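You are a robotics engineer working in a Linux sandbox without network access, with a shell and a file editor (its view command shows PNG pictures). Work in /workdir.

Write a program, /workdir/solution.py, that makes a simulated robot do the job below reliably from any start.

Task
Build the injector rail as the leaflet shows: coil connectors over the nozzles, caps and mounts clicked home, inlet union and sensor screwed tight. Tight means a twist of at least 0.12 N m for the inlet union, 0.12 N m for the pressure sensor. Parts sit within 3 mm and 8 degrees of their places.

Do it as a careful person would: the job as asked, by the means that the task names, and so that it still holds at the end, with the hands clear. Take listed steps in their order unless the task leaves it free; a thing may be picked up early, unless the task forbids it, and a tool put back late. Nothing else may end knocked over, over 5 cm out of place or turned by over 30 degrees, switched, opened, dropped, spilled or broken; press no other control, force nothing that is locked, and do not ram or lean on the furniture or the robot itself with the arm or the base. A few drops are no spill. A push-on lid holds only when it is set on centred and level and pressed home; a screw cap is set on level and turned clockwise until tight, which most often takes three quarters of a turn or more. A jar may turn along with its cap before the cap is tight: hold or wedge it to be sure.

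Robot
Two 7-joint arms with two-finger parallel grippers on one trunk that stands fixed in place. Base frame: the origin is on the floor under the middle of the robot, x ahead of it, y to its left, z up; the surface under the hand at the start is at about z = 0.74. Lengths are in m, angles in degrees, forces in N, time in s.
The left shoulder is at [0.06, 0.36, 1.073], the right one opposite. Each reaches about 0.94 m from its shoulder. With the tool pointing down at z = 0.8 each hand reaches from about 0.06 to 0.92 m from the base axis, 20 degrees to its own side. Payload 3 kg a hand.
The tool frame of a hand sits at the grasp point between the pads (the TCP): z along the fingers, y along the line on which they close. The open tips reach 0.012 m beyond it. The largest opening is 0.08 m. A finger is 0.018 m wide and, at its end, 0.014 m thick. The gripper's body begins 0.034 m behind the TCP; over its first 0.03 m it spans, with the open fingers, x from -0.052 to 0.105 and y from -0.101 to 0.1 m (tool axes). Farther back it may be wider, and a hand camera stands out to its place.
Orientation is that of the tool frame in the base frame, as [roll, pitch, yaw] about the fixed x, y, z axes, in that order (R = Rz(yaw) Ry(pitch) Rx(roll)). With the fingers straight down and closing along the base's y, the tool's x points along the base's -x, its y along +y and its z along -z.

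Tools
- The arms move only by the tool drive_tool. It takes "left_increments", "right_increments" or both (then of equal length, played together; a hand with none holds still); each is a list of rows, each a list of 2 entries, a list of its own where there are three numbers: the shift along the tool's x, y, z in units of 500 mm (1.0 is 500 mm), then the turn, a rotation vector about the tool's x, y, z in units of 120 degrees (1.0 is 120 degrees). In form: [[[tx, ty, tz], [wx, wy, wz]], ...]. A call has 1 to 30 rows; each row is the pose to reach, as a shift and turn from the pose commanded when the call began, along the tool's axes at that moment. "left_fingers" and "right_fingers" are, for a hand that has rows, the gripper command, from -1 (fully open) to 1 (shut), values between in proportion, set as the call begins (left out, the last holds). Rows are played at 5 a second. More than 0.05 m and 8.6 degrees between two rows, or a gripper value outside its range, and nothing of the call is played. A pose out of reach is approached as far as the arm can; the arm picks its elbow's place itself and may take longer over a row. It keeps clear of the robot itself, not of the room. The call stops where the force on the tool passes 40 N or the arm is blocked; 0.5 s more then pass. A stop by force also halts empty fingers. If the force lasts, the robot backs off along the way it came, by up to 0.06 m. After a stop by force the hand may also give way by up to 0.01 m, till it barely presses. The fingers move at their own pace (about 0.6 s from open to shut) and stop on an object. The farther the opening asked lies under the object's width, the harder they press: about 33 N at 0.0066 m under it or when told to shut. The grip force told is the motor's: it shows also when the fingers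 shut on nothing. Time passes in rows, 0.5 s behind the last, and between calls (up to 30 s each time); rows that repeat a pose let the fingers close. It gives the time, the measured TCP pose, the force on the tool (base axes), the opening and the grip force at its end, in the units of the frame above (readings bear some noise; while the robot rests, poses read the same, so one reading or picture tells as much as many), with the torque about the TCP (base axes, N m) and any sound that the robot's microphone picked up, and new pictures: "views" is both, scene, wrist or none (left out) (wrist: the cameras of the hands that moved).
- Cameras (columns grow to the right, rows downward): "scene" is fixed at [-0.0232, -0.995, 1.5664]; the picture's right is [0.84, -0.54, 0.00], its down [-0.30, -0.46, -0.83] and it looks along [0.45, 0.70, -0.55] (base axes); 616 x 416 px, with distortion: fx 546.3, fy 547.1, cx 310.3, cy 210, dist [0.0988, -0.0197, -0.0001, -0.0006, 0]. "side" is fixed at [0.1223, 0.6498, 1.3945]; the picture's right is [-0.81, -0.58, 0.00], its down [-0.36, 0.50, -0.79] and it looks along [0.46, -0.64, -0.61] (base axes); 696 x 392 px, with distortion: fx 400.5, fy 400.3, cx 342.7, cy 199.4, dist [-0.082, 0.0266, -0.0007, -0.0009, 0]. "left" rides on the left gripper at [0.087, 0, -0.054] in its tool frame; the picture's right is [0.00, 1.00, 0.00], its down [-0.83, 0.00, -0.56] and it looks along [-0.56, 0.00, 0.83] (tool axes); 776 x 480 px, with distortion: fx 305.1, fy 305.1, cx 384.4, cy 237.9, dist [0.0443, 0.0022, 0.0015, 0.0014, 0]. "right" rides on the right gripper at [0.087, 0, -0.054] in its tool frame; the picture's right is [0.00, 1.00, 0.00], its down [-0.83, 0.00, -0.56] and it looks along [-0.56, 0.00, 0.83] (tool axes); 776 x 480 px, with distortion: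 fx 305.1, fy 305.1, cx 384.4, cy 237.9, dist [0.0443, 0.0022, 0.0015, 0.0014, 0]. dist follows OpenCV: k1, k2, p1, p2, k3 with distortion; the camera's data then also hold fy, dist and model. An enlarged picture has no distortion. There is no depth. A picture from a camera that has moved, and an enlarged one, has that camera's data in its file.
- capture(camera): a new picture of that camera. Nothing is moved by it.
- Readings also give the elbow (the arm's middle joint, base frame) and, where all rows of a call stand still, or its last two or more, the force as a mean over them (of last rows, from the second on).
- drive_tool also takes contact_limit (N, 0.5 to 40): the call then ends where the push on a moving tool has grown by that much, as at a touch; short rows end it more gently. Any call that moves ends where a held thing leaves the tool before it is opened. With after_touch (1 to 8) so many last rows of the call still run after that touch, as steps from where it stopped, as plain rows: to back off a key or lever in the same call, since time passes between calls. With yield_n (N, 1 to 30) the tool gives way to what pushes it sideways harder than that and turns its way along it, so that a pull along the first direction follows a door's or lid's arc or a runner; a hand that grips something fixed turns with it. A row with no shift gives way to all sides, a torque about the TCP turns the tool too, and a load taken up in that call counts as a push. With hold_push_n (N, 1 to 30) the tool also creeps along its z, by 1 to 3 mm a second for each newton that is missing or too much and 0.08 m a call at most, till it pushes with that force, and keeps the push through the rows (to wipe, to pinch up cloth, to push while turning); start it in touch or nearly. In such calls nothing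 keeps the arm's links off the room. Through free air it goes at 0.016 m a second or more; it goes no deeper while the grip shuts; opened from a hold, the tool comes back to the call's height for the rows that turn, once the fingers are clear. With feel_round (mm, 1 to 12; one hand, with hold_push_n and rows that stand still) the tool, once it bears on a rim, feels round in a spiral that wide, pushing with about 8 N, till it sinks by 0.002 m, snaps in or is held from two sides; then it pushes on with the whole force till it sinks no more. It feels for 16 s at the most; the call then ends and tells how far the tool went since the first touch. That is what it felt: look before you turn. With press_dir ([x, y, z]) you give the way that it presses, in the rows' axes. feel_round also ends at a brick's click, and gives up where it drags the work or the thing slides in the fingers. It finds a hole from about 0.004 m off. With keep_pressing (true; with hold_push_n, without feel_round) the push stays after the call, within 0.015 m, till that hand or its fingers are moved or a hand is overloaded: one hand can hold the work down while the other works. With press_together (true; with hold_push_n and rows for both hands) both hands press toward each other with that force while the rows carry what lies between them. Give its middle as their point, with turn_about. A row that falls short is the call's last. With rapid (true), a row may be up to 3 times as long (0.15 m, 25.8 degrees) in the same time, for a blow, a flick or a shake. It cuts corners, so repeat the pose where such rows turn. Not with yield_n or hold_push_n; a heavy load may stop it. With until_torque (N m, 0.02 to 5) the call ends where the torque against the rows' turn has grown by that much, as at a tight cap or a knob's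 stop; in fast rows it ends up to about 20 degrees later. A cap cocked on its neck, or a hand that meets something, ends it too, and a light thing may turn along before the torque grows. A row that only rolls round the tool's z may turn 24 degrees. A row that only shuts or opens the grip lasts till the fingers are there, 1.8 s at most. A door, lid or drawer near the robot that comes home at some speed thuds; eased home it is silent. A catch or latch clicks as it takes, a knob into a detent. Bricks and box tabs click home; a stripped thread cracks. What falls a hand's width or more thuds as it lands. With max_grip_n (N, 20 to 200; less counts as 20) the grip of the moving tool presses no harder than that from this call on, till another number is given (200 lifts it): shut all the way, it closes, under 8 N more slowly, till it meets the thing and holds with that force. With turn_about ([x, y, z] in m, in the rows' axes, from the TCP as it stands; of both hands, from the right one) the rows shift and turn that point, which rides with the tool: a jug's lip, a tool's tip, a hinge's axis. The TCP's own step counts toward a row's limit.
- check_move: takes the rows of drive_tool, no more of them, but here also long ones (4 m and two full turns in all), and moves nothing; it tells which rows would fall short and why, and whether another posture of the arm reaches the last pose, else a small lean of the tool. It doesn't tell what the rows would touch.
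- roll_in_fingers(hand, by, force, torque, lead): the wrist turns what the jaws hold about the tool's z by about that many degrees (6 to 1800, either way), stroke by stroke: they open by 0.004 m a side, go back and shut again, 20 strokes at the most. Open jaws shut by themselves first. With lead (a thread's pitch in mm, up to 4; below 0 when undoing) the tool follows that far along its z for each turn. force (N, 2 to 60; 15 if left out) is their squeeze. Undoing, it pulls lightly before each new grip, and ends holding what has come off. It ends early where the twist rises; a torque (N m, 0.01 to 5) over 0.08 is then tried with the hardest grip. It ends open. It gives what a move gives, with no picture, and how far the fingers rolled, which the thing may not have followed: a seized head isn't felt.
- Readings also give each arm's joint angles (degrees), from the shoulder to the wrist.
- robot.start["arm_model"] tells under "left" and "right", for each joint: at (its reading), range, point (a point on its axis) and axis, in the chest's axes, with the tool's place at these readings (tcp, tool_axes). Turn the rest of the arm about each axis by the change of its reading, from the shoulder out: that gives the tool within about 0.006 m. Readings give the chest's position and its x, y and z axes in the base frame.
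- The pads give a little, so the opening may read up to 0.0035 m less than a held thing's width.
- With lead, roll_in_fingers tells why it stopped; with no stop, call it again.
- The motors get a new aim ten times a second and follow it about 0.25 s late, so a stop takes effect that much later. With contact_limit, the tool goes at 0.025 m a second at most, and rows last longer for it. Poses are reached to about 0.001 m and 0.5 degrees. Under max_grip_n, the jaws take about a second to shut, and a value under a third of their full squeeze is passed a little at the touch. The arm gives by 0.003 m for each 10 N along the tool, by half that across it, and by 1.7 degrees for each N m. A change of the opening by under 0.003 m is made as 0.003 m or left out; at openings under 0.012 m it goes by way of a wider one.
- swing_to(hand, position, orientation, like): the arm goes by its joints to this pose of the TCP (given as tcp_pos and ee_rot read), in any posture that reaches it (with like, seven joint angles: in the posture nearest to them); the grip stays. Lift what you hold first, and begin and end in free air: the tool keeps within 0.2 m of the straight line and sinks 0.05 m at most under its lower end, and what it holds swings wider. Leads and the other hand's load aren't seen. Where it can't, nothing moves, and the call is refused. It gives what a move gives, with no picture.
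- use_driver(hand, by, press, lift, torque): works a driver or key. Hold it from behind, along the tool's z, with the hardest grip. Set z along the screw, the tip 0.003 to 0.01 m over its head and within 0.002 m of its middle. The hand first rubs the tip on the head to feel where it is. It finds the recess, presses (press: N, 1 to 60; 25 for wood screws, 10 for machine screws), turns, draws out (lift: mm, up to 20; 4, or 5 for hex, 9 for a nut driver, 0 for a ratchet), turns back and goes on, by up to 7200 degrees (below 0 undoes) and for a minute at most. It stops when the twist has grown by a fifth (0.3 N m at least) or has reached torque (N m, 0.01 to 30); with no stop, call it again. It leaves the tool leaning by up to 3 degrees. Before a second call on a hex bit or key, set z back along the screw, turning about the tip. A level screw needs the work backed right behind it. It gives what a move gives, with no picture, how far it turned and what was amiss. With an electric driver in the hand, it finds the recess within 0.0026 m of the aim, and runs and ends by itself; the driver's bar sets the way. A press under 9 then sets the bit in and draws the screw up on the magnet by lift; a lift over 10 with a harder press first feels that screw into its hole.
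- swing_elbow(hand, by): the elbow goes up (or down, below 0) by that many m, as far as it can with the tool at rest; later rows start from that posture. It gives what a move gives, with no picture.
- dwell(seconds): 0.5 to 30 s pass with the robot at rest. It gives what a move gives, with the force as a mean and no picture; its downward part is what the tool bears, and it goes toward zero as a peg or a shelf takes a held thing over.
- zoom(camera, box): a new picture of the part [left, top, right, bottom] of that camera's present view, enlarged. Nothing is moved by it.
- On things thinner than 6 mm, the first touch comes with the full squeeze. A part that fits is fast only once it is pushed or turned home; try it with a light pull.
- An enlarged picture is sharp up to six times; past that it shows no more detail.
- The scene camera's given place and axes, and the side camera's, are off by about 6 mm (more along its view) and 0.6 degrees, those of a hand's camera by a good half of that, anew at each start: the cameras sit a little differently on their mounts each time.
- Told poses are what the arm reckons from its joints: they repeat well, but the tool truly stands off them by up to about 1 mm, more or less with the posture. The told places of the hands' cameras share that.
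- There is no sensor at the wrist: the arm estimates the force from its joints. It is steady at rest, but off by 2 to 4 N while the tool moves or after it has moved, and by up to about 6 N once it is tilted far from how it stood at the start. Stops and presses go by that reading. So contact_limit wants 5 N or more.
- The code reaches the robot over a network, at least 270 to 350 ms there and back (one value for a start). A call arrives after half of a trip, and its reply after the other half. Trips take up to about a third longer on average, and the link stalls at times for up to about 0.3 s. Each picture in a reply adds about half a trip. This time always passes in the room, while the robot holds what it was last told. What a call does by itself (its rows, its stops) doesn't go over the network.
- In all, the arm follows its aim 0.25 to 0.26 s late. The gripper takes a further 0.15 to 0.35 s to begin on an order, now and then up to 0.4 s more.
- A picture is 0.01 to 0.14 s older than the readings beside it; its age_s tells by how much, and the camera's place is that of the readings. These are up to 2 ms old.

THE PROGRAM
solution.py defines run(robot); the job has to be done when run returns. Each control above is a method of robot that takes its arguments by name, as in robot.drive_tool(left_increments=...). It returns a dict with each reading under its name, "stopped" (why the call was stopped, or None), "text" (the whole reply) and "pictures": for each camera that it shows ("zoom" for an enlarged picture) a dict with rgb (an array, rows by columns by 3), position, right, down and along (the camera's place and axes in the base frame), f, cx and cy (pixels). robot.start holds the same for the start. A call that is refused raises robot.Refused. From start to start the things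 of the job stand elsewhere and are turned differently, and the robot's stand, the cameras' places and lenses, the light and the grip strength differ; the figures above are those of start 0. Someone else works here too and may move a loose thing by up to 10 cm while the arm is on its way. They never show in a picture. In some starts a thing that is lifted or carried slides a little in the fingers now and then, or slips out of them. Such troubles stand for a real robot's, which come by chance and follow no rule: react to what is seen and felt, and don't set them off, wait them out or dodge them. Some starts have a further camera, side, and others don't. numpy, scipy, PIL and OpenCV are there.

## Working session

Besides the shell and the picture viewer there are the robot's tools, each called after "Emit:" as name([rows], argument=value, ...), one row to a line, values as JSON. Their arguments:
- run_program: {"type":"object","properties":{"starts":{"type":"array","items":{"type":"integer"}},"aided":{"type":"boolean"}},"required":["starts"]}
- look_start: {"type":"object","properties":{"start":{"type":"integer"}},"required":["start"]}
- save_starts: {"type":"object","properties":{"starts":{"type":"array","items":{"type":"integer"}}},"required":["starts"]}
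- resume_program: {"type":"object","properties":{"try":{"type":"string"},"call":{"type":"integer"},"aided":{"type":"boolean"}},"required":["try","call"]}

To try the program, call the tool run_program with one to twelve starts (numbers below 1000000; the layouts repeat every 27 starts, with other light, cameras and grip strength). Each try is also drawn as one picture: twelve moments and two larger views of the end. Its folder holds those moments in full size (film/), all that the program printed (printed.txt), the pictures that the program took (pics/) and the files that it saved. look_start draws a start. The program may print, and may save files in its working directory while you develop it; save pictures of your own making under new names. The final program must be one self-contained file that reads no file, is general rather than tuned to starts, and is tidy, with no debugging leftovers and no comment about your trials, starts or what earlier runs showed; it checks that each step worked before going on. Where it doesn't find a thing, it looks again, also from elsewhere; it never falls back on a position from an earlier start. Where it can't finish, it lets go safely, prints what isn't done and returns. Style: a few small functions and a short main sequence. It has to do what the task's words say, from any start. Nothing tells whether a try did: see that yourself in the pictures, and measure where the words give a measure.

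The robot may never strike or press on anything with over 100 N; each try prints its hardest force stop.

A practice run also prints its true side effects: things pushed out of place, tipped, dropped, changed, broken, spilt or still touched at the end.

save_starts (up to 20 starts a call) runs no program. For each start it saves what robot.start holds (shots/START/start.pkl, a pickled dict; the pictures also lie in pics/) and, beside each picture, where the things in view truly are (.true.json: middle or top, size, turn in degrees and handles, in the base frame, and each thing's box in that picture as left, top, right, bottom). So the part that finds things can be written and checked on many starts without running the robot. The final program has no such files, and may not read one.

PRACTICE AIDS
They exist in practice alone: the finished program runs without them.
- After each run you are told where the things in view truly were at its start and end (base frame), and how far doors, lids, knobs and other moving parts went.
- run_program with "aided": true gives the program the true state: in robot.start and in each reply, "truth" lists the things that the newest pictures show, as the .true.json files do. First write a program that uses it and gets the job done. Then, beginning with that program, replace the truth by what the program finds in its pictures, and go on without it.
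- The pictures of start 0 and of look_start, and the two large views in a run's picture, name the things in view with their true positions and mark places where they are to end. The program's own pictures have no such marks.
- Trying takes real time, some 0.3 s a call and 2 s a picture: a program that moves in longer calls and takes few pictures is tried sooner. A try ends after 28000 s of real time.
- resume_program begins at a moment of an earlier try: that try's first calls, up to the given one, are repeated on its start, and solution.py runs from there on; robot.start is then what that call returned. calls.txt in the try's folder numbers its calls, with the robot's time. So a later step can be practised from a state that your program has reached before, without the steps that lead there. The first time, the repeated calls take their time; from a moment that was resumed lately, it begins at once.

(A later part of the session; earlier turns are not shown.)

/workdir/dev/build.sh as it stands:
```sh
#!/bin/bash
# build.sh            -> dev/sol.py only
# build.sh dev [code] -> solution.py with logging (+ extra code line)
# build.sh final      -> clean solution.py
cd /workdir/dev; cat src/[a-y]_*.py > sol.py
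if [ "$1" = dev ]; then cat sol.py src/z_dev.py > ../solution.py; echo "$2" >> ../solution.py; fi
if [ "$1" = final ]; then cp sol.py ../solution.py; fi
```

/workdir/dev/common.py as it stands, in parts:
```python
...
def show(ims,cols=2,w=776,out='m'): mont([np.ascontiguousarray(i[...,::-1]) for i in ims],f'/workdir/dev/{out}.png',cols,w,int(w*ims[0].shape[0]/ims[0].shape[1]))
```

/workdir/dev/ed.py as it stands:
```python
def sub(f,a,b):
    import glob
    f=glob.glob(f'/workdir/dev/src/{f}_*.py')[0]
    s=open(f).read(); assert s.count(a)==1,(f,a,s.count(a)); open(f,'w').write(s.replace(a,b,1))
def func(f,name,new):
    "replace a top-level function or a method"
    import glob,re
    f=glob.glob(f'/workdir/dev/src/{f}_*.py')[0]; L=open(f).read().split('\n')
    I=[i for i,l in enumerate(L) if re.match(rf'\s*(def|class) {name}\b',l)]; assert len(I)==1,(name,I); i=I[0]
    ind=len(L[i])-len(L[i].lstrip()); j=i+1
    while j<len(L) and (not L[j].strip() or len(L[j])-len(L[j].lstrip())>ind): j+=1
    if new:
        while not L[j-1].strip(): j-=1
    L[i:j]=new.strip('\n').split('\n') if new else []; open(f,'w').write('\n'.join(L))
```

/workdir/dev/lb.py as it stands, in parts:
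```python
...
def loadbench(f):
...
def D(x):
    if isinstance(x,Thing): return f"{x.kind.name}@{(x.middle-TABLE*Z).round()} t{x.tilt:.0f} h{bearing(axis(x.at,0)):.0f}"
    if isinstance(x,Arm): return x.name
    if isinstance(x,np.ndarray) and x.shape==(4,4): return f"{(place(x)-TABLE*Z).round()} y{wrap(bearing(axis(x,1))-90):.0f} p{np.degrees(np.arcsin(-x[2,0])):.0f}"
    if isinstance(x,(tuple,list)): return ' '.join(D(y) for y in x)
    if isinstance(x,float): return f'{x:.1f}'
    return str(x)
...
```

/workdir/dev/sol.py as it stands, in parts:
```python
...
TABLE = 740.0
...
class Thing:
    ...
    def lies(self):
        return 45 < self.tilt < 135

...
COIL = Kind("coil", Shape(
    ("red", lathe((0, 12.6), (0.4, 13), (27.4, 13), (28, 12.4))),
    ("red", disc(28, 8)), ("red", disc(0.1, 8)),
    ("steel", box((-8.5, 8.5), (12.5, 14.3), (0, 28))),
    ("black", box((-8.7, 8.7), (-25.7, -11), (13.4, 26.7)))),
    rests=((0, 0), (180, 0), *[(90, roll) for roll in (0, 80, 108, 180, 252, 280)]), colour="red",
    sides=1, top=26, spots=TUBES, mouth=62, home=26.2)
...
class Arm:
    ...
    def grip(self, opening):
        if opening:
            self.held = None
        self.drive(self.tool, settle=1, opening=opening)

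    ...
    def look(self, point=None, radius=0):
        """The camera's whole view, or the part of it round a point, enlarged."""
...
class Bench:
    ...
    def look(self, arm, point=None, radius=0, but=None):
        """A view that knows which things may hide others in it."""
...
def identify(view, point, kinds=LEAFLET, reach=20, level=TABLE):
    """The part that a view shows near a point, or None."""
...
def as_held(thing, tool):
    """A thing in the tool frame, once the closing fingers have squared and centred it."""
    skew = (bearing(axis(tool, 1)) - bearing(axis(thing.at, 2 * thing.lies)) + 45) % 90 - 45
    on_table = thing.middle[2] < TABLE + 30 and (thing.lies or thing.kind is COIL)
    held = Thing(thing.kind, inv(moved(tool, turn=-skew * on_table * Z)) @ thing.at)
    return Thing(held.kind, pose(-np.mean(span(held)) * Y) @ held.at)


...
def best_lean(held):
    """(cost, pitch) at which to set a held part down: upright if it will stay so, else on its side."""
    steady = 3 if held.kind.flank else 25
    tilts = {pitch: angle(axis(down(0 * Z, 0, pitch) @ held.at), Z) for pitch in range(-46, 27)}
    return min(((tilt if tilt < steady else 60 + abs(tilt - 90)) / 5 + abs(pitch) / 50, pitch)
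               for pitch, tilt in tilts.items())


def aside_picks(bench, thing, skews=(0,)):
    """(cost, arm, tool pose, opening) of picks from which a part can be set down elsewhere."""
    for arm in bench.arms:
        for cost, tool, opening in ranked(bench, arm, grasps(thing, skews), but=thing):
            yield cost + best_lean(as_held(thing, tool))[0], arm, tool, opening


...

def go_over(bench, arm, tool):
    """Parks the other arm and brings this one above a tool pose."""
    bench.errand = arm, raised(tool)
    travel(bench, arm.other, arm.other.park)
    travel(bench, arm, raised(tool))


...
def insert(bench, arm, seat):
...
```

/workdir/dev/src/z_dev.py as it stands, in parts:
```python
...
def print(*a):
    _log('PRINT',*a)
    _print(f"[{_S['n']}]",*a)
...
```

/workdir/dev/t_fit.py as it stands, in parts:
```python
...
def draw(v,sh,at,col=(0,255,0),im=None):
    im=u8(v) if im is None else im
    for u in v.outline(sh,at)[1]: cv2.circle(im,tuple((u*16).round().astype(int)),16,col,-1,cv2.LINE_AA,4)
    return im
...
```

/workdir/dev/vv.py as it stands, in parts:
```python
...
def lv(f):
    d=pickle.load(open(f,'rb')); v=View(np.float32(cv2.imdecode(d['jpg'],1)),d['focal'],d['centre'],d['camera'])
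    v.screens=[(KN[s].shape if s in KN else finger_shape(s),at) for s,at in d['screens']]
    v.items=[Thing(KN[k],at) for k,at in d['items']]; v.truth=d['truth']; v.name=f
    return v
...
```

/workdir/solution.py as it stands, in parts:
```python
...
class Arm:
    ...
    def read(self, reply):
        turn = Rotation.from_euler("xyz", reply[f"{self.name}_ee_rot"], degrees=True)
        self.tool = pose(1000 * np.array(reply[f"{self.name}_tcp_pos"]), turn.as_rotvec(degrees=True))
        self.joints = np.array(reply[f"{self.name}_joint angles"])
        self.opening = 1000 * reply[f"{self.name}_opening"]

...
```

View /workdir/dev/m.png

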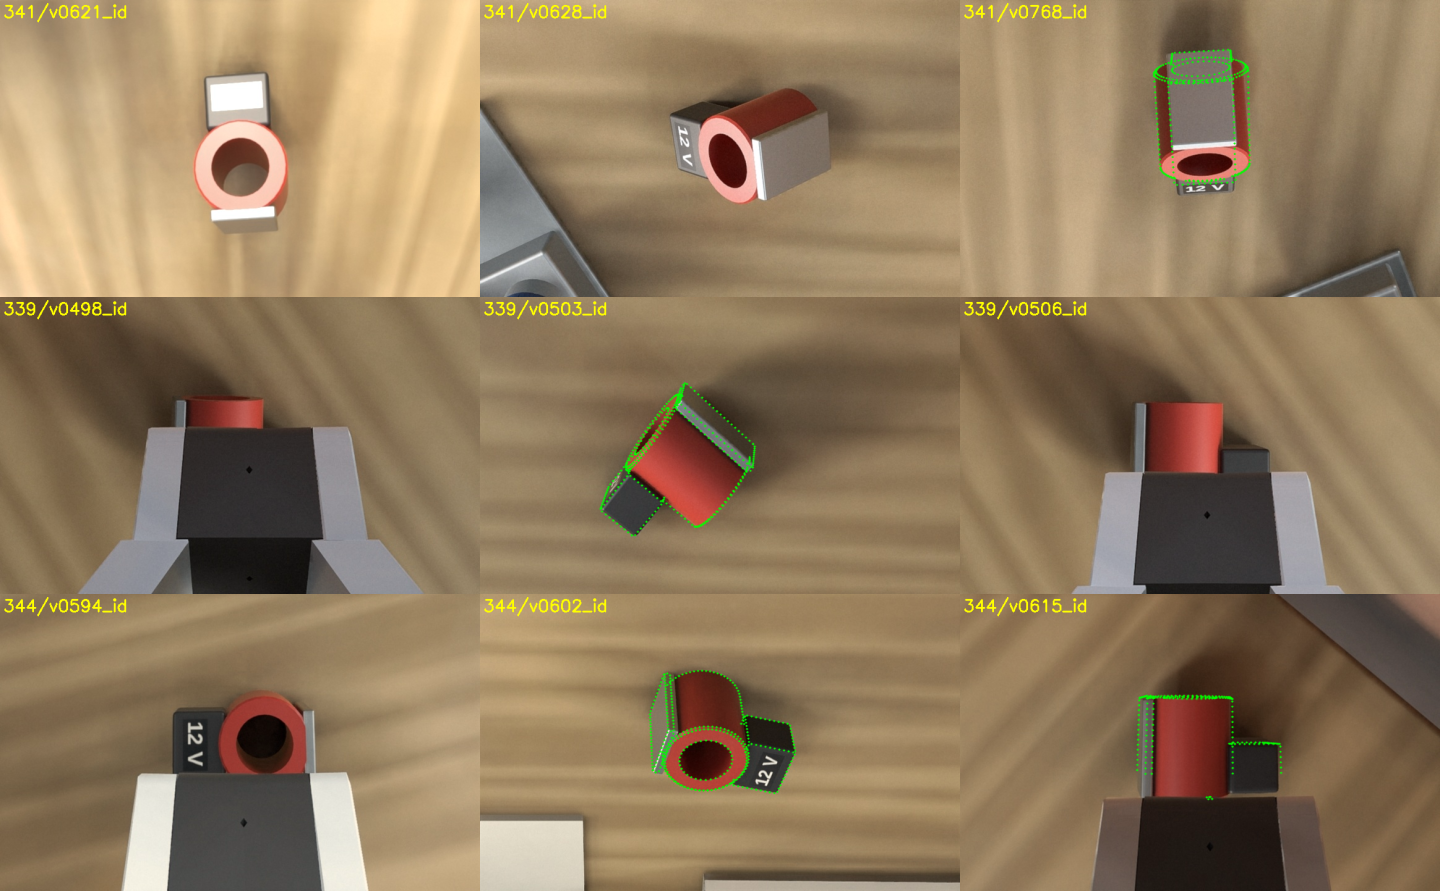

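```bash
cd /workdir/dev; cat > e_.py <<'E'
from ed import *
sub('b',"rests=((0, 0), (180, 0), *[(90, roll)","rests=((0, 0), (180, 0), (46, 0), *[(90, roll)")
sub('b',"return 45 < self.tilt < 135","return 35 < self.tilt < 135")
sub('g','''    go_over(bench, arm, tool)
    found = identify(bench.look(arm, thing.middle, 45''','''    go_over(bench, arm, tool)
    if arm.opening < opening - 3:
        arm.grip(opening)    # or the fingers might hide it
    found = identify(bench.look(arm, thing.middle, 45''')
E
python e_.py; ./build.sh; cat > /tmp/t.py <<'E'
import sys; sys.path.insert(0,'/workdir/dev')
from lb import *
import sol
R='../runs/040_start341/'; ims=[]
for n,p in (621,(433,68)),(628,(435,61)),(638,(433,66)),(645,(433,71)),(768,(431,63)):
    v=lv(R+f'v{n:04d}_id.pkl'); t=identify(v,np.array([*p,TABLE+12.])); print(n,D(t),t and round(t.score,2))
    if t: ims.append(draw(v,t)); T=t
show(ims,3,420)
b=loadbench(R+'b0768.pkl'); b.loose=[x for x in b.loose if x.kind is not COIL]+[T]
for c,a,tool,op in sorted(aside_picks(b,T),key=first)[:4]: print(round(c,1),a.name,D(tool),op,best_lean(as_held(T,tool)))
E
OMP_NUM_THREADS=1 python /tmp/t.py
```

```text
621 coil@[433.  71.  15.] t44 h6 0.7
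628 coil@[432.  70.  15.] t45 h4 0.86
638 coil@[433.  70.  14.] t44 h5 0.84
645 coil@[432.  72.  14.] t49 h5 0.88
768 coil@[432.  70.  15.] t44 h3 0.92
4.2 left [432.  75.  17.] y-86 p-25 35.99386777982983 (np.float64(0.4710071017579356), 19)
4.2 left [432.  70.  17.] y-86 p-25 35.993867779829884 (np.float64(0.4710071017579356), 19)
4.2 left [432.  65.  19.] y-86 p-25 35.993867779829884 (np.float64(0.4710071017579356), 19)
4.4 left [432.  75.  16.] y-86 p-12 35.99386777982983 (np.float64(1.8110070990745), 26)
```

View /workdir/dev/m.png

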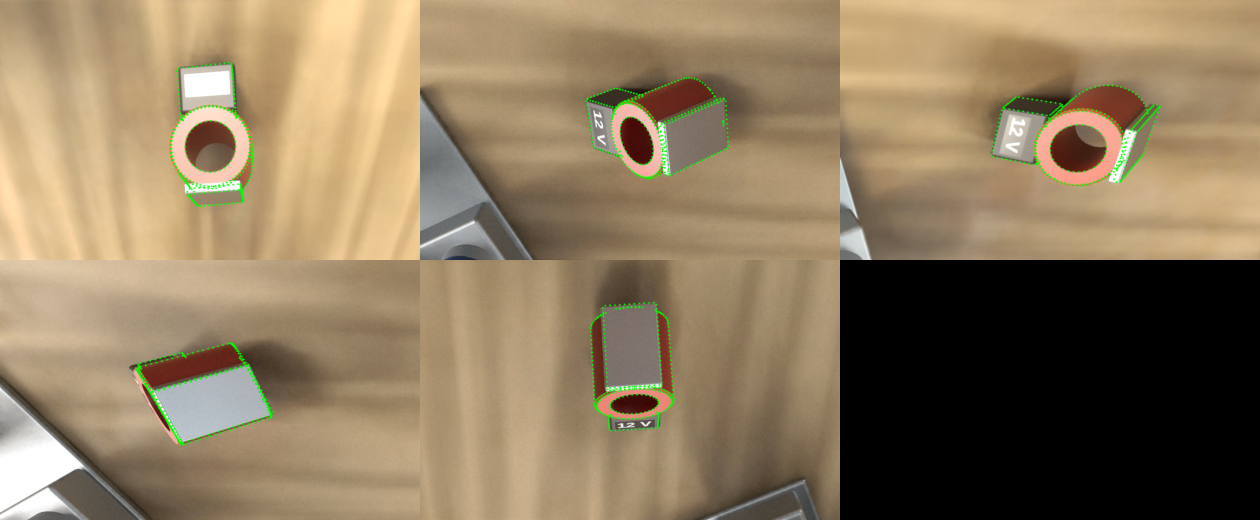

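```bash
cd /workdir/dev
cat mkres.py; ./build.sh dev "$(python mkres.py ../runs/040_start341/b0618.pkl)"; python -c "import ast;ast.parse(open('/workdir/solution.py').read())"
```

```text
"mkres.py bNNNN.pkl  : prints code that restores the bench (for resume_program)"
import sys,pickle,base64,zlib
d=pickle.load(open(sys.argv[1],'rb')); d['table'].pop('votes',None)
print(f'''
def _restore(bench):
    import base64,zlib
    d=pickle.loads(zlib.decompress(base64.b64decode({base64.b64encode(zlib.compress(pickle.dumps(d)))!r})))
    KN={{k.name:k for k in (RAIL,PLATE,*LEAFLET)}}
    bench.table.__dict__.update(d['table']); bench.loose=[Thing(KN[k],at) for k,at in d['loose']]
    for a,(m,g,h) in zip(bench.arms,d['arms']): a.mount,a.gains,a.held=m,g,h and Thing(KN[h[0]],h[1])
    for s,x in zip(bench.seats,d['seats']): s.filled,s.fastened,s.checked=x
survey=_restore
_run2=run
def run(robot):
    robot.start.setdefault('pictures',{{}})
    for h in ('left','right'):
        if h not in robot.start['pictures']: robot.start['pictures'][h]=robot.capture(camera=h)['pictures'][h]
    if 'arm_model' not in robot.start: print('no arm model')
    _run2(robot)
''')
```

Emit:
resume_program(try="040_start341", call=619)

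```text
start 341: the program ran to its end; ended at 2058 s after 199 calls; force stops 0; side effects: none; picture: runs/041_start341/film.png
truly, at the start (base frame, m): rail body middle [0.512, -0.101, 0.771], turned 122.0 degrees; plunger middle [0.712, -0.335, 0.757], turned -146.0 degrees; injector coil middle [0.697, -0.178, 0.754], turned 41.0 degrees; plunger middle [0.69, -0.487, 0.757], turned -119.0 degrees; injector coil middle [0.679, 0.17, 0.754], turned -135.0 degrees; plunger middle [0.478, -0.378, 0.757], turned -150.0 degrees; injector coil middle [0.625, 0.295, 0.754], turned 29.0 degrees; plunger middle [0.724, -0.307, 0.757], turned 23.0 degrees; injector coil middle [0.741, 0.013, 0.754], turned -89.0 degrees; rubber mount middle [0.663, -0.354, 0.75], turned -97.0 degrees; rubber mount middle [0.775, -0.325, 0.75], turned 120.0 degrees; inlet union middle [0.499, -0.471, 0.749], turned -97.0 degrees; pressure sensor middle [0.674, -0.091, 0.751], turned -87.0 degrees; coil cap middle [0.492, 0.198, 0.748], turned 23.0 degrees; coil cap middle [0.412, 0.242, 0.748], turned 142.0 degrees; coil cap middle [0.67, 0.1, 0.748], turned 78.0 degrees
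truly, at the end (base frame, m): rail body middle [0.52, -0.095, 0.771], turned 117.0 degrees; plunger middle [0.539, -0.105, 0.79], turned -146.0 degrees; injector coil middle [0.559, -0.134, 0.781], turned 114.0 degrees; plunger middle [0.554, -0.136, 0.79], turned -51.0 degrees; injector coil middle [0.529, -0.072, 0.781], turned 116.0 degrees; plunger middle [0.508, -0.044, 0.79], turned -152.0 degrees; injector coil middle [0.544, -0.103, 0.781], turned 115.0 degrees; plunger middle [0.523, -0.074, 0.79], turned 41.0 degrees; injector coil middle [0.512, -0.041, 0.781], turned 116.0 degrees; rubber mount middle [0.517, -0.166, 0.763], turned 30.0 degrees; rubber mount middle [0.461, -0.056, 0.763], turned 16.0 degrees; inlet union middle [0.574, -0.176, 0.781], turned 42.0 degrees; pressure sensor middle [0.487, -0.004, 0.781], turned -8.0 degrees; coil cap middle [0.554, -0.135, 0.803], turned 14.0 degrees; coil cap middle [0.523, -0.075, 0.803], turned 145.0 degrees; coil cap middle [0.538, -0.105, 0.803], turned 10.0 degrees
[1] Setback: the coil slipped out of the right hand.
[60] Setback: the coil slipped out of the right hand.
[196] The rail is built.
[197] END real 1805 cpu 57
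```

```bash
cd /workdir/dev; ./build.sh dev; tail -2 ../solution.py
```

```text
    print('END',f"real {time.time()-_S['t0']:.0f} cpu {time.process_time():.0f}")
```

Emit:
run_program(starts=[348,349,350,351,352,353,354,355,356,357,358,359])

```text
start 348: the program ran to its end; ended at 1740 s after 724 calls; force stops 0; side effects: none; picture: runs/042_start348/film.png
truly, at the start (base frame, m): rail body middle [0.66, 0.003, 0.771], turned 179.0 degrees; plunger middle [0.665, 0.147, 0.757], turned -112.0 degrees; injector coil middle [0.585, 0.402, 0.754], turned -131.0 degrees; plunger middle [0.502, 0.163, 0.757], turned -42.0 degrees; injector coil middle [0.615, 0.241, 0.754], turned 51.0 degrees; plunger middle [0.653, -0.148, 0.757], turned 176.0 degrees; injector coil middle [0.694, 0.387, 0.754], turned 82.0 degrees; plunger middle [0.523, -0.302, 0.757], turned -170.0 degrees; injector coil middle [0.552, 0.218, 0.754], turned -105.0 degrees; rubber mount middle [0.343, -0.048, 0.75], turned 151.0 degrees; rubber mount middle [0.592, 0.09, 0.75], turned -145.0 degrees; inlet union middle [0.557, 0.16, 0.749], turned 146.0 degrees; pressure sensor middle [0.759, -0.093, 0.751], turned -56.0 degrees; coil cap middle [0.737, 0.319, 0.748], turned -97.0 degrees; coil cap middle [0.448, 0.557, 0.748], turned -55.0 degrees; coil cap middle [0.48, 0.351, 0.748], turned 134.0 degrees
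truly, at the end (base frame, m): rail body middle [0.625, 0.001, 0.771], turned -158.0 degrees; plunger middle [0.605, 0.005, 0.79], turned -104.0 degrees; injector coil middle [0.635, 0.023, 0.781], turned -158.0 degrees; plunger middle [0.574, -0.008, 0.79], turned -31.0 degrees; injector coil middle [0.604, 0.01, 0.781], turned -158.0 degrees; plunger middle [0.637, 0.018, 0.79], turned -149.0 degrees; injector coil middle [0.666, 0.036, 0.781], turned -157.0 degrees; injector coil middle [0.572, -0.003, 0.781], turned -158.0 degrees; rubber mount middle [0.696, -0.009, 0.763], turned 111.0 degrees; rubber mount middle [0.581, -0.056, 0.763], turned -63.0 degrees; inlet union middle [0.71, 0.048, 0.781], turned -81.0 degrees; pressure sensor middle [0.532, -0.025, 0.781], turned 147.0 degrees; coil cap middle [0.605, 0.005, 0.803], turned -48.0 degrees; coil cap middle [0.637, 0.018, 0.803], turned -137.0 degrees; coil cap middle [0.668, 0.031, 0.803], turned 128.0 degrees; coil cap middle [0.574, -0.008, 0.803], turned -152.0 degrees
[723] The rail is built.
[724] END real 1901 cpu 151

start 349: the program ran to its end; ended at 1436 s after 608 calls; force stops 0; side effects: none; picture: runs/042_start349/film.png
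truly, at the start (base frame, m): rail body middle [0.571, 0.053, 0.771], turned 14.0 degrees; plunger middle [0.448, -0.163, 0.757], turned 54.0 degrees; injector coil middle [0.427, 0.175, 0.754], turned 113.0 degrees; plunger middle [0.495, -0.267, 0.757], turned 138.0 degrees; injector coil middle [0.554, 0.376, 0.754], turned -176.0 degrees; plunger middle [0.518, -0.055, 0.757], turned 143.0 degrees; injector coil middle [0.446, 0.335, 0.754], turned -149.0 degrees; plunger middle [0.419, -0.06, 0.757], turned -69.0 degrees; injector coil middle [0.507, 0.49, 0.754], turned -145.0 degrees; rubber mount middle [0.428, -0.333, 0.75], turned 36.0 degrees; rubber mount middle [0.754, -0.193, 0.75], turned -51.0 degrees; inlet union middle [0.643, -0.248, 0.749], turned 1.0 degrees; pressure sensor middle [0.367, -0.138, 0.751], turned -22.0 degrees; coil cap middle [0.616, 0.404, 0.748], turned 6.0 degrees; coil cap middle [0.549, 0.314, 0.748], turned 33.0 degrees; coil cap middle [0.498, 0.185, 0.748], turned 160.0 degrees
truly, at the end (base frame, m): rail body middle [0.577, 0.054, 0.771], turned 15.0 degrees; plunger middle [0.597, 0.047, 0.79], turned 53.0 degrees; injector coil middle [0.565, 0.033, 0.781], turned 15.0 degrees; plunger middle [0.564, 0.038, 0.79], turned 168.0 degrees; injector coil middle [0.599, 0.042, 0.781], turned 15.0 degrees; plunger middle [0.531, 0.029, 0.79], turned 155.0 degrees; injector coil middle [0.632, 0.05, 0.781], turned 16.0 degrees; plunger middle [0.63, 0.056, 0.79], turned -70.0 degrees; injector coil middle [0.533, 0.023, 0.781], turned 16.0 degrees; rubber mount middle [0.508, 0.072, 0.763], turned 86.0 degrees; rubber mount middle [0.628, 0.104, 0.763], turned -79.0 degrees; inlet union middle [0.488, 0.018, 0.781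], turned 75.0 degrees; pressure sensor middle [0.673, 0.068, 0.781], turned 1.0 degrees; coil cap middle [0.531, 0.03, 0.803], turned 7.0 degrees; coil cap middle [0.564, 0.038, 0.803], turned 33.0 degrees; coil cap middle [0.63, 0.056, 0.803], turned 161.0 degrees
[450] Setback: the left hand met something beside the coil.
[606] The rail is built.
[607] END real 1618 cpu 141

start 350: the program ran to its end; ended at 1633 s after 686 calls; force stops 0; side effects: none; picture: runs/042_start350/film.png
truly, at the start (base frame, m): rail body middle [0.562, 0.027, 0.771], turned -179.0 degrees; plunger middle [0.697, 0.188, 0.757], turned -30.0 degrees; injector coil middle [0.564, 0.365, 0.754], turned -80.0 degrees; plunger middle [0.697, 0.231, 0.757], turned 8.0 degrees; injector coil middle [0.629, 0.342, 0.754], turned 5.0 degrees; plunger middle [0.668, 0.124, 0.757], turned -144.0 degrees; injector coil middle [0.74, 0.412, 0.754], turned 28.0 degrees; plunger middle [0.608, -0.346, 0.757], turned 18.0 degrees; injector coil middle [0.597, 0.244, 0.754], turned -46.0 degrees; rubber mount middle [0.484, -0.08, 0.75], turned -176.0 degrees; rubber mount middle [0.539, -0.088, 0.75], turned -62.0 degrees; inlet union middle [0.794, 0.042, 0.749], turned -103.0 degrees; pressure sensor middle [0.766, -0.067, 0.751], turned 67.0 degrees; coil cap middle [0.659, 0.198, 0.748], turned 44.0 degrees; coil cap middle [0.546, 0.128, 0.748], turned -98.0 degrees; coil cap middle [0.599, 0.463, 0.748], turned -153.0 degrees
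truly, at the end (base frame, m): rail body middle [0.566, 0.035, 0.771], turned 173.0 degrees; plunger middle [0.619, 0.041, 0.79], turned -42.0 degrees; injector coil middle [0.551, 0.054, 0.781], turned 173.0 degrees; plunger middle [0.584, 0.044, 0.79], turned 45.0 degrees; injector coil middle [0.586, 0.05, 0.781], turned 173.0 degrees; plunger middle [0.551, 0.048, 0.79], turned -122.0 degrees; injector coil middle [0.62, 0.046, 0.781], turned 173.0 degrees; plunger middle [0.517, 0.053, 0.79], turned 23.0 degrees; injector coil middle [0.517, 0.059, 0.781], turned 173.0 degrees; rubber mount middle [0.623, -0.007, 0.763], turned -95.0 degrees; rubber mount middle [0.5, 0.008, 0.763], turned -113.0 degrees; inlet union middle [0.663, 0.035, 0.781], turned -97.0 degrees; pressure sensor middle [0.472, 0.059, 0.781], turned -6.0 degrees; coil cap middle [0.584, 0.045, 0.803], turned 53.0 degrees; coil cap middle [0.517, 0.053, 0.803], turned -38.0 degrees; coil cap middle [0.618, 0.041, 0.803], turned -155.0 degrees
[119] Setback: the left hand did not get hold of the inlet union.
[439] Setback: the left hand did not get hold of the coil.
[449] Setback: the coil slipped out of the left hand.
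[461] Setback: the coil slipped out of the left hand.
[493] Setback: the coil slipped out of the left hand.
[685] The rail is built.
[686] END real 1819 cpu 177

start 351: the program ran to its end; ended at 1452 s after 618 calls; force stops 0; side effects: none; picture: runs/042_start351/film.png
truly, at the start (base frame, m): rail body middle [0.608, -0.019, 0.771], turned -91.0 degrees; plunger middle [0.4, -0.248, 0.757], turned 163.0 degrees; injector coil middle [0.708, 0.144, 0.754], turned -87.0 degrees; plunger middle [0.694, 0.011, 0.757], turned 56.0 degrees; injector coil middle [0.603, 0.277, 0.754], turned 137.0 degrees; plunger middle [0.496, -0.176, 0.757], turned -101.0 degrees; injector coil middle [0.474, 0.093, 0.754], turned -145.0 degrees; plunger middle [0.742, -0.058, 0.757], turned 126.0 degrees; injector coil middle [0.455, 0.368, 0.754], turned -171.0 degrees; rubber mount middle [0.566, -0.413, 0.75], turned -110.0 degrees; rubber mount middle [0.742, -0.101, 0.75], turned 34.0 degrees; inlet union middle [0.774, -0.223, 0.749], turned -34.0 degrees; pressure sensor middle [0.731, -0.298, 0.751], turned 66.0 degrees; coil cap middle [0.62, 0.341, 0.748], turned 110.0 degrees; coil cap middle [0.528, 0.17, 0.748], turned -32.0 degrees; coil cap middle [0.547, 0.374, 0.748], turned -34.0 degrees
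truly, at the end (base frame, m): rail body middle [0.61, -0.026, 0.771], turned -93.0 degrees; plunger middle [0.597, -0.077, 0.79], turned 160.0 degrees; injector coil middle [0.596, 0.026, 0.781], turned -93.0 degrees; plunger middle [0.6, -0.009, 0.79], turned 35.0 degrees; injector coil middle [0.593, -0.042, 0.781], turned -93.0 degrees; plunger middle [0.601, 0.025, 0.79], turned -122.0 degrees; injector coil middle [0.594, -0.008, 0.781], turned -93.0 degrees; plunger middle [0.598, -0.043, 0.79], turned 123.0 degrees; injector coil middle [0.591, -0.077, 0.781], turned -93.0 degrees; rubber mount middle [0.649, 0.034, 0.763], turned 52.0 degrees; rubber mount middle [0.643, -0.09, 0.763], turned -20.0 degrees; inlet union middle [0.604, 0.07, 0.781], turned 72.0 degrees; pressure sensor middle [0.594, -0.122, 0.781], turned 122.0 degrees; coil cap middle [0.602, 0.025, 0.803], turned 15.0 degrees; coil cap middle [0.598, -0.043, 0.803], turned -33.0 degrees; coil cap middle [0.6, -0.009, 0.803], turned -37.0 degrees
[64] Setback: the right hand did not get hold of the rubber mount.
[146] Setback: the right hand did not get hold of the inlet union.
[617] The rail is built.
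[618] END real 1581 cpu 142

start 352: the program ran to its end; ended at 1763 s after 723 calls; force stops 0; side effects: none; picture: runs/042_start352/film.png
truly, at the start (base frame, m): rail body middle [0.548, -0.141, 0.771], turned -153.0 degrees; plunger middle [0.644, -0.26, 0.757], turned -15.0 degrees; injector coil middle [0.706, 0.22, 0.754], turned -138.0 degrees; plunger middle [0.434, -0.289, 0.757], turned 71.0 degrees; injector coil middle [0.772, -0.044, 0.754], turned -35.0 degrees; plunger middle [0.778, -0.287, 0.757], turned -43.0 degrees; injector coil middle [0.626, 0.264, 0.754], turned 146.0 degrees; plunger middle [0.56, -0.423, 0.757], turned -125.0 degrees; injector coil middle [0.705, 0.1, 0.754], turned -127.0 degrees; rubber mount middle [0.815, -0.172, 0.75], turned -133.0 degrees; rubber mount middle [0.471, -0.319, 0.75], turned -80.0 degrees; inlet union middle [0.821, -0.418, 0.749], turned 67.0 degrees; pressure sensor middle [0.713, -0.083, 0.751], turned -73.0 degrees; coil cap middle [0.762, 0.027, 0.748], turned -96.0 degrees; coil cap middle [0.559, 0.009, 0.748], turned 175.0 degrees; coil cap middle [0.499, 0.04, 0.748], turned 28.0 degrees
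truly, at the end (base frame, m): rail body middle [0.548, -0.141, 0.771], turned -156.0 degrees; plunger middle [0.59, -0.109, 0.79], turned -21.0 degrees; injector coil middle [0.557, -0.118, 0.781], turned -157.0 degrees; plunger middle [0.558, -0.124, 0.79], turned 31.0 degrees; injector coil middle [0.494, -0.146, 0.781], turned -156.0 degrees; plunger middle [0.528, -0.137, 0.79], turned -50.0 degrees; injector coil middle [0.588, -0.104, 0.781], turned -156.0 degrees; plunger middle [0.497, -0.152, 0.79], turned -101.0 degrees; injector coil middle [0.525, -0.132, 0.781], turned -156.0 degrees; rubber mount middle [0.506, -0.199, 0.763], turned 111.0 degrees; rubber mount middle [0.619, -0.147, 0.763], turned -76.0 degrees; inlet union middle [0.631, -0.091, 0.781], turned -51.0 degrees; pressure sensor middle [0.456, -0.17, 0.781], turned -177.0 degrees; coil cap middle [0.497, -0.151, 0.803], turned -72.0 degrees; coil cap middle [0.59, -0.109, 0.803], turned 137.0 degrees; coil cap middle [0.559, -0.123, 0.803], turned -10.0 degrees
[73] Setback: the right hand did not get hold of the rubber mount.
[161] Setback: the inlet union slipped out of the right hand.
[176] Setback: the inlet union slipped out of the right hand.
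[721] The rail is built.
[722] END real 1944 cpu 209

start 353: the program ran to its end; ended at 1442 s after 612 calls; force stops 0; side effects: none; picture: runs/042_start353/film.png
truly, at the start (base frame, m): rail body middle [0.47, 0.002, 0.771], turned -133.0 degrees; plunger middle [0.608, 0.01, 0.757], turned 163.0 degrees; injector coil middle [0.674, 0.109, 0.754], turned -47.0 degrees; plunger middle [0.481, -0.452, 0.757], turned -72.0 degrees; injector coil middle [0.688, 0.012, 0.754], turned -116.0 degrees; plunger middle [0.703, -0.051, 0.757], turned 160.0 degrees; injector coil middle [0.558, 0.235, 0.754], turned 51.0 degrees; plunger middle [0.508, -0.198, 0.757], turned 40.0 degrees; injector coil middle [0.553, 0.458, 0.754], turned 141.0 degrees; rubber mount middle [0.462, -0.4, 0.75], turned 15.0 degrees; rubber mount middle [0.712, -0.322, 0.75], turned 40.0 degrees; inlet union middle [0.401, -0.338, 0.749], turned 156.0 degrees; pressure sensor middle [0.443, -0.19, 0.751], turned 167.0 degrees; coil cap middle [0.557, 0.15, 0.748], turned -66.0 degrees; coil cap middle [0.529, 0.35, 0.748], turned 10.0 degrees; coil cap middle [0.69, 0.348, 0.748], turned 56.0 degrees
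truly, at the end (base frame, m): rail body middle [0.474, 0.005, 0.771], turned -135.0 degrees; plunger middle [0.478, 0.024, 0.79], turned 147.0 degrees; injector coil middle [0.498, 0.053, 0.781], turned -135.0 degrees; plunger middle [0.502, 0.049, 0.79], turned -59.0 degrees; injector coil middle [0.474, 0.029, 0.781], turned -135.0 degrees; plunger middle [0.453, 0.0, 0.79], turned 161.0 degrees; injector coil middle [0.45, 0.004, 0.781], turned -135.0 degrees; plunger middle [0.429, -0.023, 0.79], turned 101.0 degrees; injector coil middle [0.425, -0.019, 0.781], turned -134.0 degrees; rubber mount middle [0.455, -0.064, 0.763], turned -60.0 degrees; rubber mount middle [0.543, 0.023, 0.763], turned -43.0 degrees; inlet union middle [0.534, 0.08, 0.781], turned -91.0 degrees; pressure sensor middle [0.397, -0.055, 0.781], turned -2.0 degrees; coil cap middle [0.454, 0.001, 0.803], turned -63.0 degrees; coil cap middle [0.429, -0.023, 0.803], turned -75.0 degrees; coil cap middle [0.502, 0.049, 0.803], turned 56.0 degrees
[527] Setback: the cap slipped out of the left hand.
[611] The rail is built.
[612] END real 1627 cpu 148

start 354: the program ran to its end; ended at 1646 s after 669 calls; force stops 0; side effects: none; picture: runs/042_start354/film.png
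truly, at the start (base frame, m): rail body middle [0.49, 0.051, 0.771], turned 91.0 degrees; plunger middle [0.72, -0.433, 0.757], turned -158.0 degrees; injector coil middle [0.571, -0.156, 0.754], turned -76.0 degrees; plunger middle [0.676, -0.138, 0.757], turned -179.0 degrees; injector coil middle [0.687, 0.301, 0.754], turned -34.0 degrees; plunger middle [0.803, -0.327, 0.757], turned -86.0 degrees; injector coil middle [0.817, 0.157, 0.754], turned 117.0 degrees; plunger middle [0.779, -0.239, 0.757], turned -60.0 degrees; injector coil middle [0.615, 0.304, 0.754], turned 107.0 degrees; rubber mount middle [0.601, -0.396, 0.75], turned -135.0 degrees; rubber mount middle [0.8, -0.143, 0.75], turned 107.0 degrees; inlet union middle [0.64, -0.004, 0.749], turned -80.0 degrees; pressure sensor middle [0.689, 0.067, 0.751], turned -82.0 degrees; coil cap middle [0.745, 0.011, 0.748], turned 82.0 degrees; coil cap middle [0.635, 0.108, 0.748], turned 6.0 degrees; coil cap middle [0.725, 0.145, 0.748], turned 175.0 degrees
truly, at the end (base frame, m): rail body middle [0.495, 0.049, 0.771], turned 89.0 degrees; injector coil middle [0.513, 0.066, 0.781], turned 89.0 degrees; plunger middle [0.506, 0.032, 0.79], turned -165.0 degrees; injector coil middle [0.512, 0.031, 0.781], turned 88.0 degrees; plunger middle [0.507, 0.1, 0.79], turned -61.0 degrees; injector coil middle [0.513, 0.1, 0.781], turned 90.0 degrees; plunger middle [0.507, 0.066, 0.79], turned -60.0 degrees; injector coil middle [0.512, -0.003, 0.781], turned 89.0 degrees; rubber mount middle [0.46, 0.111, 0.763], turned -6.0 degrees; rubber mount middle [0.459, -0.013, 0.763], turned -176.0 degrees; inlet union middle [0.505, -0.047, 0.781], turned 60.0 degrees; pressure sensor middle [0.508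, 0.145, 0.781], turned -67.0 degrees; coil cap middle [0.507, 0.1, 0.803], turned 67.0 degrees; coil cap middle [0.506, 0.032, 0.803], turned 35.0 degrees; coil cap middle [0.507, 0.066, 0.803], turned 169.0 degrees; coil cap middle [0.506, -0.002, 0.803], turned -17.0 degrees
[109] Setback: the right hand met something beside the rubber mount.
[113] Setback: the rubber mount is not where it was.
[275] Setback: the right hand did not get hold of the pressure sensor.
[668] The rail is built.
[669] END real 1865 cpu 151

start 355: the program ran to its end; ended at 1531 s after 614 calls; force stops 0; side effects: none; picture: runs/042_start355/film.png
truly, at the start (base frame, m): rail body middle [0.793, 0.102, 0.771], turned -88.0 degrees; plunger middle [0.451, -0.07, 0.757], turned -75.0 degrees; injector coil middle [0.677, 0.179, 0.754], turned 171.0 degrees; plunger middle [0.526, -0.266, 0.757], turned -79.0 degrees; injector coil middle [0.697, 0.473, 0.754], turned -177.0 degrees; plunger middle [0.749, -0.272, 0.757], turned 125.0 degrees; injector coil middle [0.604, 0.56, 0.754], turned -19.0 degrees; plunger middle [0.632, 0.128, 0.757], turned -93.0 degrees; injector coil middle [0.586, 0.189, 0.754], turned 104.0 degrees; rubber mount middle [0.577, -0.077, 0.75], turned -70.0 degrees; rubber mount middle [0.535, 0.018, 0.75], turned -7.0 degrees; inlet union middle [0.63, 0.027, 0.749], turned 106.0 degrees; pressure sensor middle [0.692, 0.091, 0.751], turned -174.0 degrees; coil cap middle [0.786, 0.39, 0.748], turned -154.0 degrees; coil cap middle [0.646, 0.408, 0.748], turned 68.0 degrees; coil cap middle [0.845, 0.372, 0.748], turned 90.0 degrees
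truly, at the end (base frame, m): rail body middle [0.758, 0.113, 0.771], turned -103.0 degrees; plunger middle [0.75, 0.132, 0.79], turned -64.0 degrees; injector coil middle [0.738, 0.1, 0.781], turned -103.0 degrees; plunger middle [0.736, 0.066, 0.79], turned -48.0 degrees; injector coil middle [0.73, 0.067, 0.781], turned -102.0 degrees; plunger middle [0.743, 0.099, 0.79], turned 155.0 degrees; injector coil middle [0.753, 0.167, 0.781], turned -103.0 degrees; plunger middle [0.759, 0.166, 0.79], turned -150.0 degrees; injector coil middle [0.746, 0.134, 0.781], turned -103.0 degrees; rubber mount middle [0.779, 0.045, 0.763], turned -27.0 degrees; rubber mount middle [0.807, 0.166, 0.763], turned -12.0 degrees; inlet union middle [0.768, 0.209, 0.781], turned -58.0 degrees; pressure sensor middle [0.726, 0.022, 0.781], turned 35.0 degrees; coil cap middle [0.743, 0.099, 0.803], turned -150.0 degrees; coil cap middle [0.758, 0.165, 0.803], turned 53.0 degrees; coil cap middle [0.736, 0.066, 0.803], turned 48.0 degrees
[613] The rail is built.
[614] END real 1717 cpu 157

start 356: the program ran to its end; ended at 1456 s after 605 calls; force stops 0; side effects: none; picture: runs/042_start356/film.png
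truly, at the start (base frame, m): rail body middle [0.645, 0.068, 0.771], turned 177.0 degrees; plunger middle [0.584, 0.164, 0.757], turned 159.0 degrees; injector coil middle [0.569, -0.094, 0.754], turned 65.0 degrees; plunger middle [0.359, -0.248, 0.757], turned -7.0 degrees; injector coil middle [0.604, 0.352, 0.754], turned 7.0 degrees; plunger middle [0.54, -0.032, 0.757], turned 18.0 degrees; injector coil middle [0.529, 0.395, 0.754], turned -161.0 degrees; plunger middle [0.458, -0.151, 0.757], turned 117.0 degrees; injector coil middle [0.606, 0.223, 0.754], turned -70.0 degrees; rubber mount middle [0.434, -0.042, 0.75], turned -99.0 degrees; rubber mount middle [0.727, -0.083, 0.75], turned -180.0 degrees; inlet union middle [0.673, -0.276, 0.749], turned -176.0 degrees; pressure sensor middle [0.679, -0.434, 0.751], turned -39.0 degrees; coil cap middle [0.716, 0.361, 0.748], turned -35.0 degrees; coil cap middle [0.544, -0.155, 0.748], turned -10.0 degrees; coil cap middle [0.642, 0.272, 0.748], turned 65.0 degrees
truly, at the end (base frame, m): rail body middle [0.657, 0.066, 0.771], turned 161.0 degrees; plunger middle [0.709, 0.059, 0.79], turned 154.0 degrees; injector coil middle [0.68, 0.077, 0.781], turned 160.0 degrees; injector coil middle [0.647, 0.088, 0.781], turned 160.0 degrees; plunger middle [0.677, 0.071, 0.79], turned 17.0 degrees; injector coil middle [0.711, 0.065, 0.781], turned 160.0 degrees; injector coil middle [0.615, 0.099, 0.781], turned 160.0 degrees; rubber mount middle [0.587, 0.053, 0.763], turned -125.0 degrees; rubber mount middle [0.704, 0.012, 0.763], turned -93.0 degrees; inlet union middle [0.751, 0.045, 0.781], turned -95.0 degrees; pressure sensor middle [0.57, 0.109, 0.781], turned -4.0 degrees; coil cap middle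 [0.645, 0.082, 0.803], turned -41.0 degrees; coil cap middle [0.613, 0.094, 0.803], turned 89.0 degrees; coil cap middle [0.709, 0.06, 0.803], turned 55.0 degrees; coil cap middle [0.677, 0.071, 0.803], turned 173.0 degrees; parts plate middle [0.575, -0.285, 0.747], turned -90.0 degrees
[604] The rail is built.
[605] END real 1646 cpu 144

start 357: the program ran to its end; ended at 1469 s after 619 calls; force stops 0; side effects: none; picture: runs/042_start357/film.png
truly, at the start (base frame, m): rail body middle [0.661, 0.09, 0.771], turned -90.0 degrees; plunger middle [0.832, 0.02, 0.757], turned 22.0 degrees; injector coil middle [0.513, 0.042, 0.754], turned -168.0 degrees; plunger middle [0.583, -0.072, 0.757], turned -40.0 degrees; injector coil middle [0.599, 0.27, 0.754], turned 119.0 degrees; plunger middle [0.774, -0.083, 0.757], turned -144.0 degrees; injector coil middle [0.577, 0.338, 0.754], turned 19.0 degrees; plunger middle [0.741, -0.005, 0.757], turned -125.0 degrees; injector coil middle [0.807, 0.435, 0.754], turned -44.0 degrees; rubber mount middle [0.56, -0.021, 0.75], turned -22.0 degrees; rubber mount middle [0.5, -0.354, 0.75], turned 110.0 degrees; inlet union middle [0.773, 0.127, 0.749], turned 93.0 degrees; pressure sensor middle [0.542, -0.101, 0.751], turned 84.0 degrees; coil cap middle [0.562, 0.187, 0.748], turned 113.0 degrees; coil cap middle [0.562, 0.114, 0.748], turned 55.0 degrees; coil cap middle [0.822, 0.094, 0.748], turned 167.0 degrees
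truly, at the end (base frame, m): rail body middle [0.671, 0.087, 0.771], turned -93.0 degrees; plunger middle [0.657, 0.037, 0.79], turned 33.0 degrees; injector coil middle [0.656, 0.104, 0.781], turned -94.0 degrees; plunger middle [0.663, 0.138, 0.79], turned -41.0 degrees; injector coil middle [0.652, 0.037, 0.781], turned -93.0 degrees; plunger middle [0.659, 0.07, 0.79], turned -103.0 degrees; injector coil middle [0.657, 0.138, 0.781], turned -93.0 degrees; plunger middle [0.661, 0.104, 0.79], turned -123.0 degrees; injector coil middle [0.653, 0.07, 0.781], turned -93.0 degrees; rubber mount middle [0.71, 0.147, 0.763], turned -2.0 degrees; rubber mount middle [0.704, 0.023, 0.763], turned -17.0 degrees; inlet union middle [0.665, 0.183, 0.781], turned -48.0 degrees; pressure sensor middle [0.655, -0.009, 0.781], turned -1.0 degrees; coil cap middle [0.663, 0.138, 0.803], turned 87.0 degrees; coil cap middle [0.661, 0.104, 0.803], turned -8.0 degrees; coil cap middle [0.657, 0.036, 0.803], turned 76.0 degrees
[616] The rail is built.
[617] END real 1650 cpu 144

start 358: the program ran to its end; ended at 1447 s after 605 calls; force stops 0; side effects: none; picture: runs/042_start358/film.png
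truly, at the start (base frame, m): rail body middle [0.445, 0.064, 0.771], turned 44.0 degrees; plunger middle [0.546, -0.085, 0.757], turned -134.0 degrees; injector coil middle [0.542, 0.251, 0.754], turned -135.0 degrees; plunger middle [0.711, -0.321, 0.757], turned 23.0 degrees; injector coil middle [0.559, 0.581, 0.754], turned 120.0 degrees; plunger middle [0.718, 0.022, 0.757], turned -108.0 degrees; injector coil middle [0.689, 0.506, 0.754], turned 24.0 degrees; plunger middle [0.409, -0.291, 0.757], turned -175.0 degrees; injector coil middle [0.707, 0.204, 0.754], turned -123.0 degrees; rubber mount middle [0.473, -0.24, 0.75], turned -138.0 degrees; rubber mount middle [0.71, -0.096, 0.75], turned 114.0 degrees; inlet union middle [0.609, -0.007, 0.749], turned 103.0 degrees; pressure sensor middle [0.638, 0.055, 0.751], turned -171.0 degrees; coil cap middle [0.526, 0.352, 0.748], turned -97.0 degrees; coil cap middle [0.456, 0.466, 0.748], turned -160.0 degrees; coil cap middle [0.743, 0.063, 0.748], turned -122.0 degrees
truly, at the end (base frame, m): rail body middle [0.443, 0.062, 0.771], turned 43.0 degrees; plunger middle [0.489, 0.088, 0.79], turned -136.0 degrees; injector coil middle [0.442, 0.037, 0.781], turned 42.0 degrees; plunger middle [0.414, 0.018, 0.79], turned 64.0 degrees; injector coil middle [0.417, 0.014, 0.781], turned 43.0 degrees; plunger middle [0.464, 0.065, 0.79], turned -119.0 degrees; injector coil middle [0.468, 0.06, 0.781], turned 42.0 degrees; plunger middle [0.439, 0.042, 0.79], turned -176.0 degrees; injector coil middle [0.493, 0.084, 0.781], turned 43.0 degrees; rubber mount middle [0.374, 0.045, 0.763], turned -45.0 degrees; rubber mount middle [0.465, 0.13, 0.763], turned -62.0 degrees; inlet union middle [0.381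, -0.012, 0.781], turned 87.0 degrees; pressure sensor middle [0.522, 0.118, 0.781], turned 171.0 degrees; coil cap middle [0.439, 0.042, 0.803], turned -131.0 degrees; coil cap middle [0.464, 0.065, 0.803], turned 151.0 degrees; coil cap middle [0.489, 0.088, 0.803], turned 102.0 degrees
[241] Setback: the right hand did not get hold of the pressure sensor.
[604] The rail is built.
[605] END real 1624 cpu 144

start 359: the program ran to its end; ended at 1572 s after 668 calls; force stops 0; side effects: none; picture: runs/042_start359/film.png
truly, at the start (base frame, m): rail body middle [0.594, 0.114, 0.771], turned -88.0 degrees; plunger middle [0.507, 0.09, 0.757], turned -24.0 degrees; injector coil middle [0.423, 0.051, 0.754], turned -123.0 degrees; plunger middle [0.445, -0.136, 0.757], turned 51.0 degrees; injector coil middle [0.541, 0.464, 0.754], turned 99.0 degrees; plunger middle [0.363, -0.014, 0.757], turned -57.0 degrees; injector coil middle [0.419, 0.155, 0.754], turned 139.0 degrees; plunger middle [0.694, -0.135, 0.757], turned -132.0 degrees; injector coil middle [0.663, 0.399, 0.754], turned -138.0 degrees; rubber mount middle [0.738, -0.129, 0.75], turned 98.0 degrees; rubber mount middle [0.761, 0.064, 0.75], turned 31.0 degrees; inlet union middle [0.771, -0.005, 0.749], turned -106.0 degrees; pressure sensor middle [0.682, 0.114, 0.751], turned -3.0 degrees; coil cap middle [0.481, 0.277, 0.748], turned -12.0 degrees; coil cap middle [0.398, 0.362, 0.748], turned 144.0 degrees; coil cap middle [0.721, 0.173, 0.748], turned 161.0 degrees
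truly, at the end (base frame, m): rail body middle [0.593, 0.111, 0.771], turned -92.0 degrees; plunger middle [0.583, 0.163, 0.79], turned -55.0 degrees; injector coil middle [0.578, 0.163, 0.781], turned -92.0 degrees; plunger middle [0.58, 0.06, 0.79], turned 49.0 degrees; injector coil middle [0.575, 0.095, 0.781], turned -91.0 degrees; plunger middle [0.582, 0.129, 0.79], turned -59.0 degrees; injector coil middle [0.574, 0.061, 0.781], turned -91.0 degrees; plunger middle [0.581, 0.094, 0.79], turned -92.0 degrees; injector coil middle [0.576, 0.129, 0.781], turned -92.0 degrees; rubber mount middle [0.63, 0.172, 0.763], turned -20.0 degrees; rubber mount middle [0.627, 0.048, 0.763], turned 17.0 degrees; inlet union middle [0.584, 0.208, 0.781], turned -47.0 degrees; pressure sensor middle [0.579, 0.016, 0.781], turned 30.0 degrees; coil cap middle [0.583, 0.163, 0.803], turned -14.0 degrees; coil cap middle [0.58, 0.061, 0.803], turned 144.0 degrees; coil cap middle [0.582, 0.129, 0.803], turned -167.0 degrees
[179] Setback: the right hand did not get hold of the inlet union.
[582] Setback: the left hand did not get hold of the cap.
[665] The rail is built.
[666] END real 1778 cpu 173
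```

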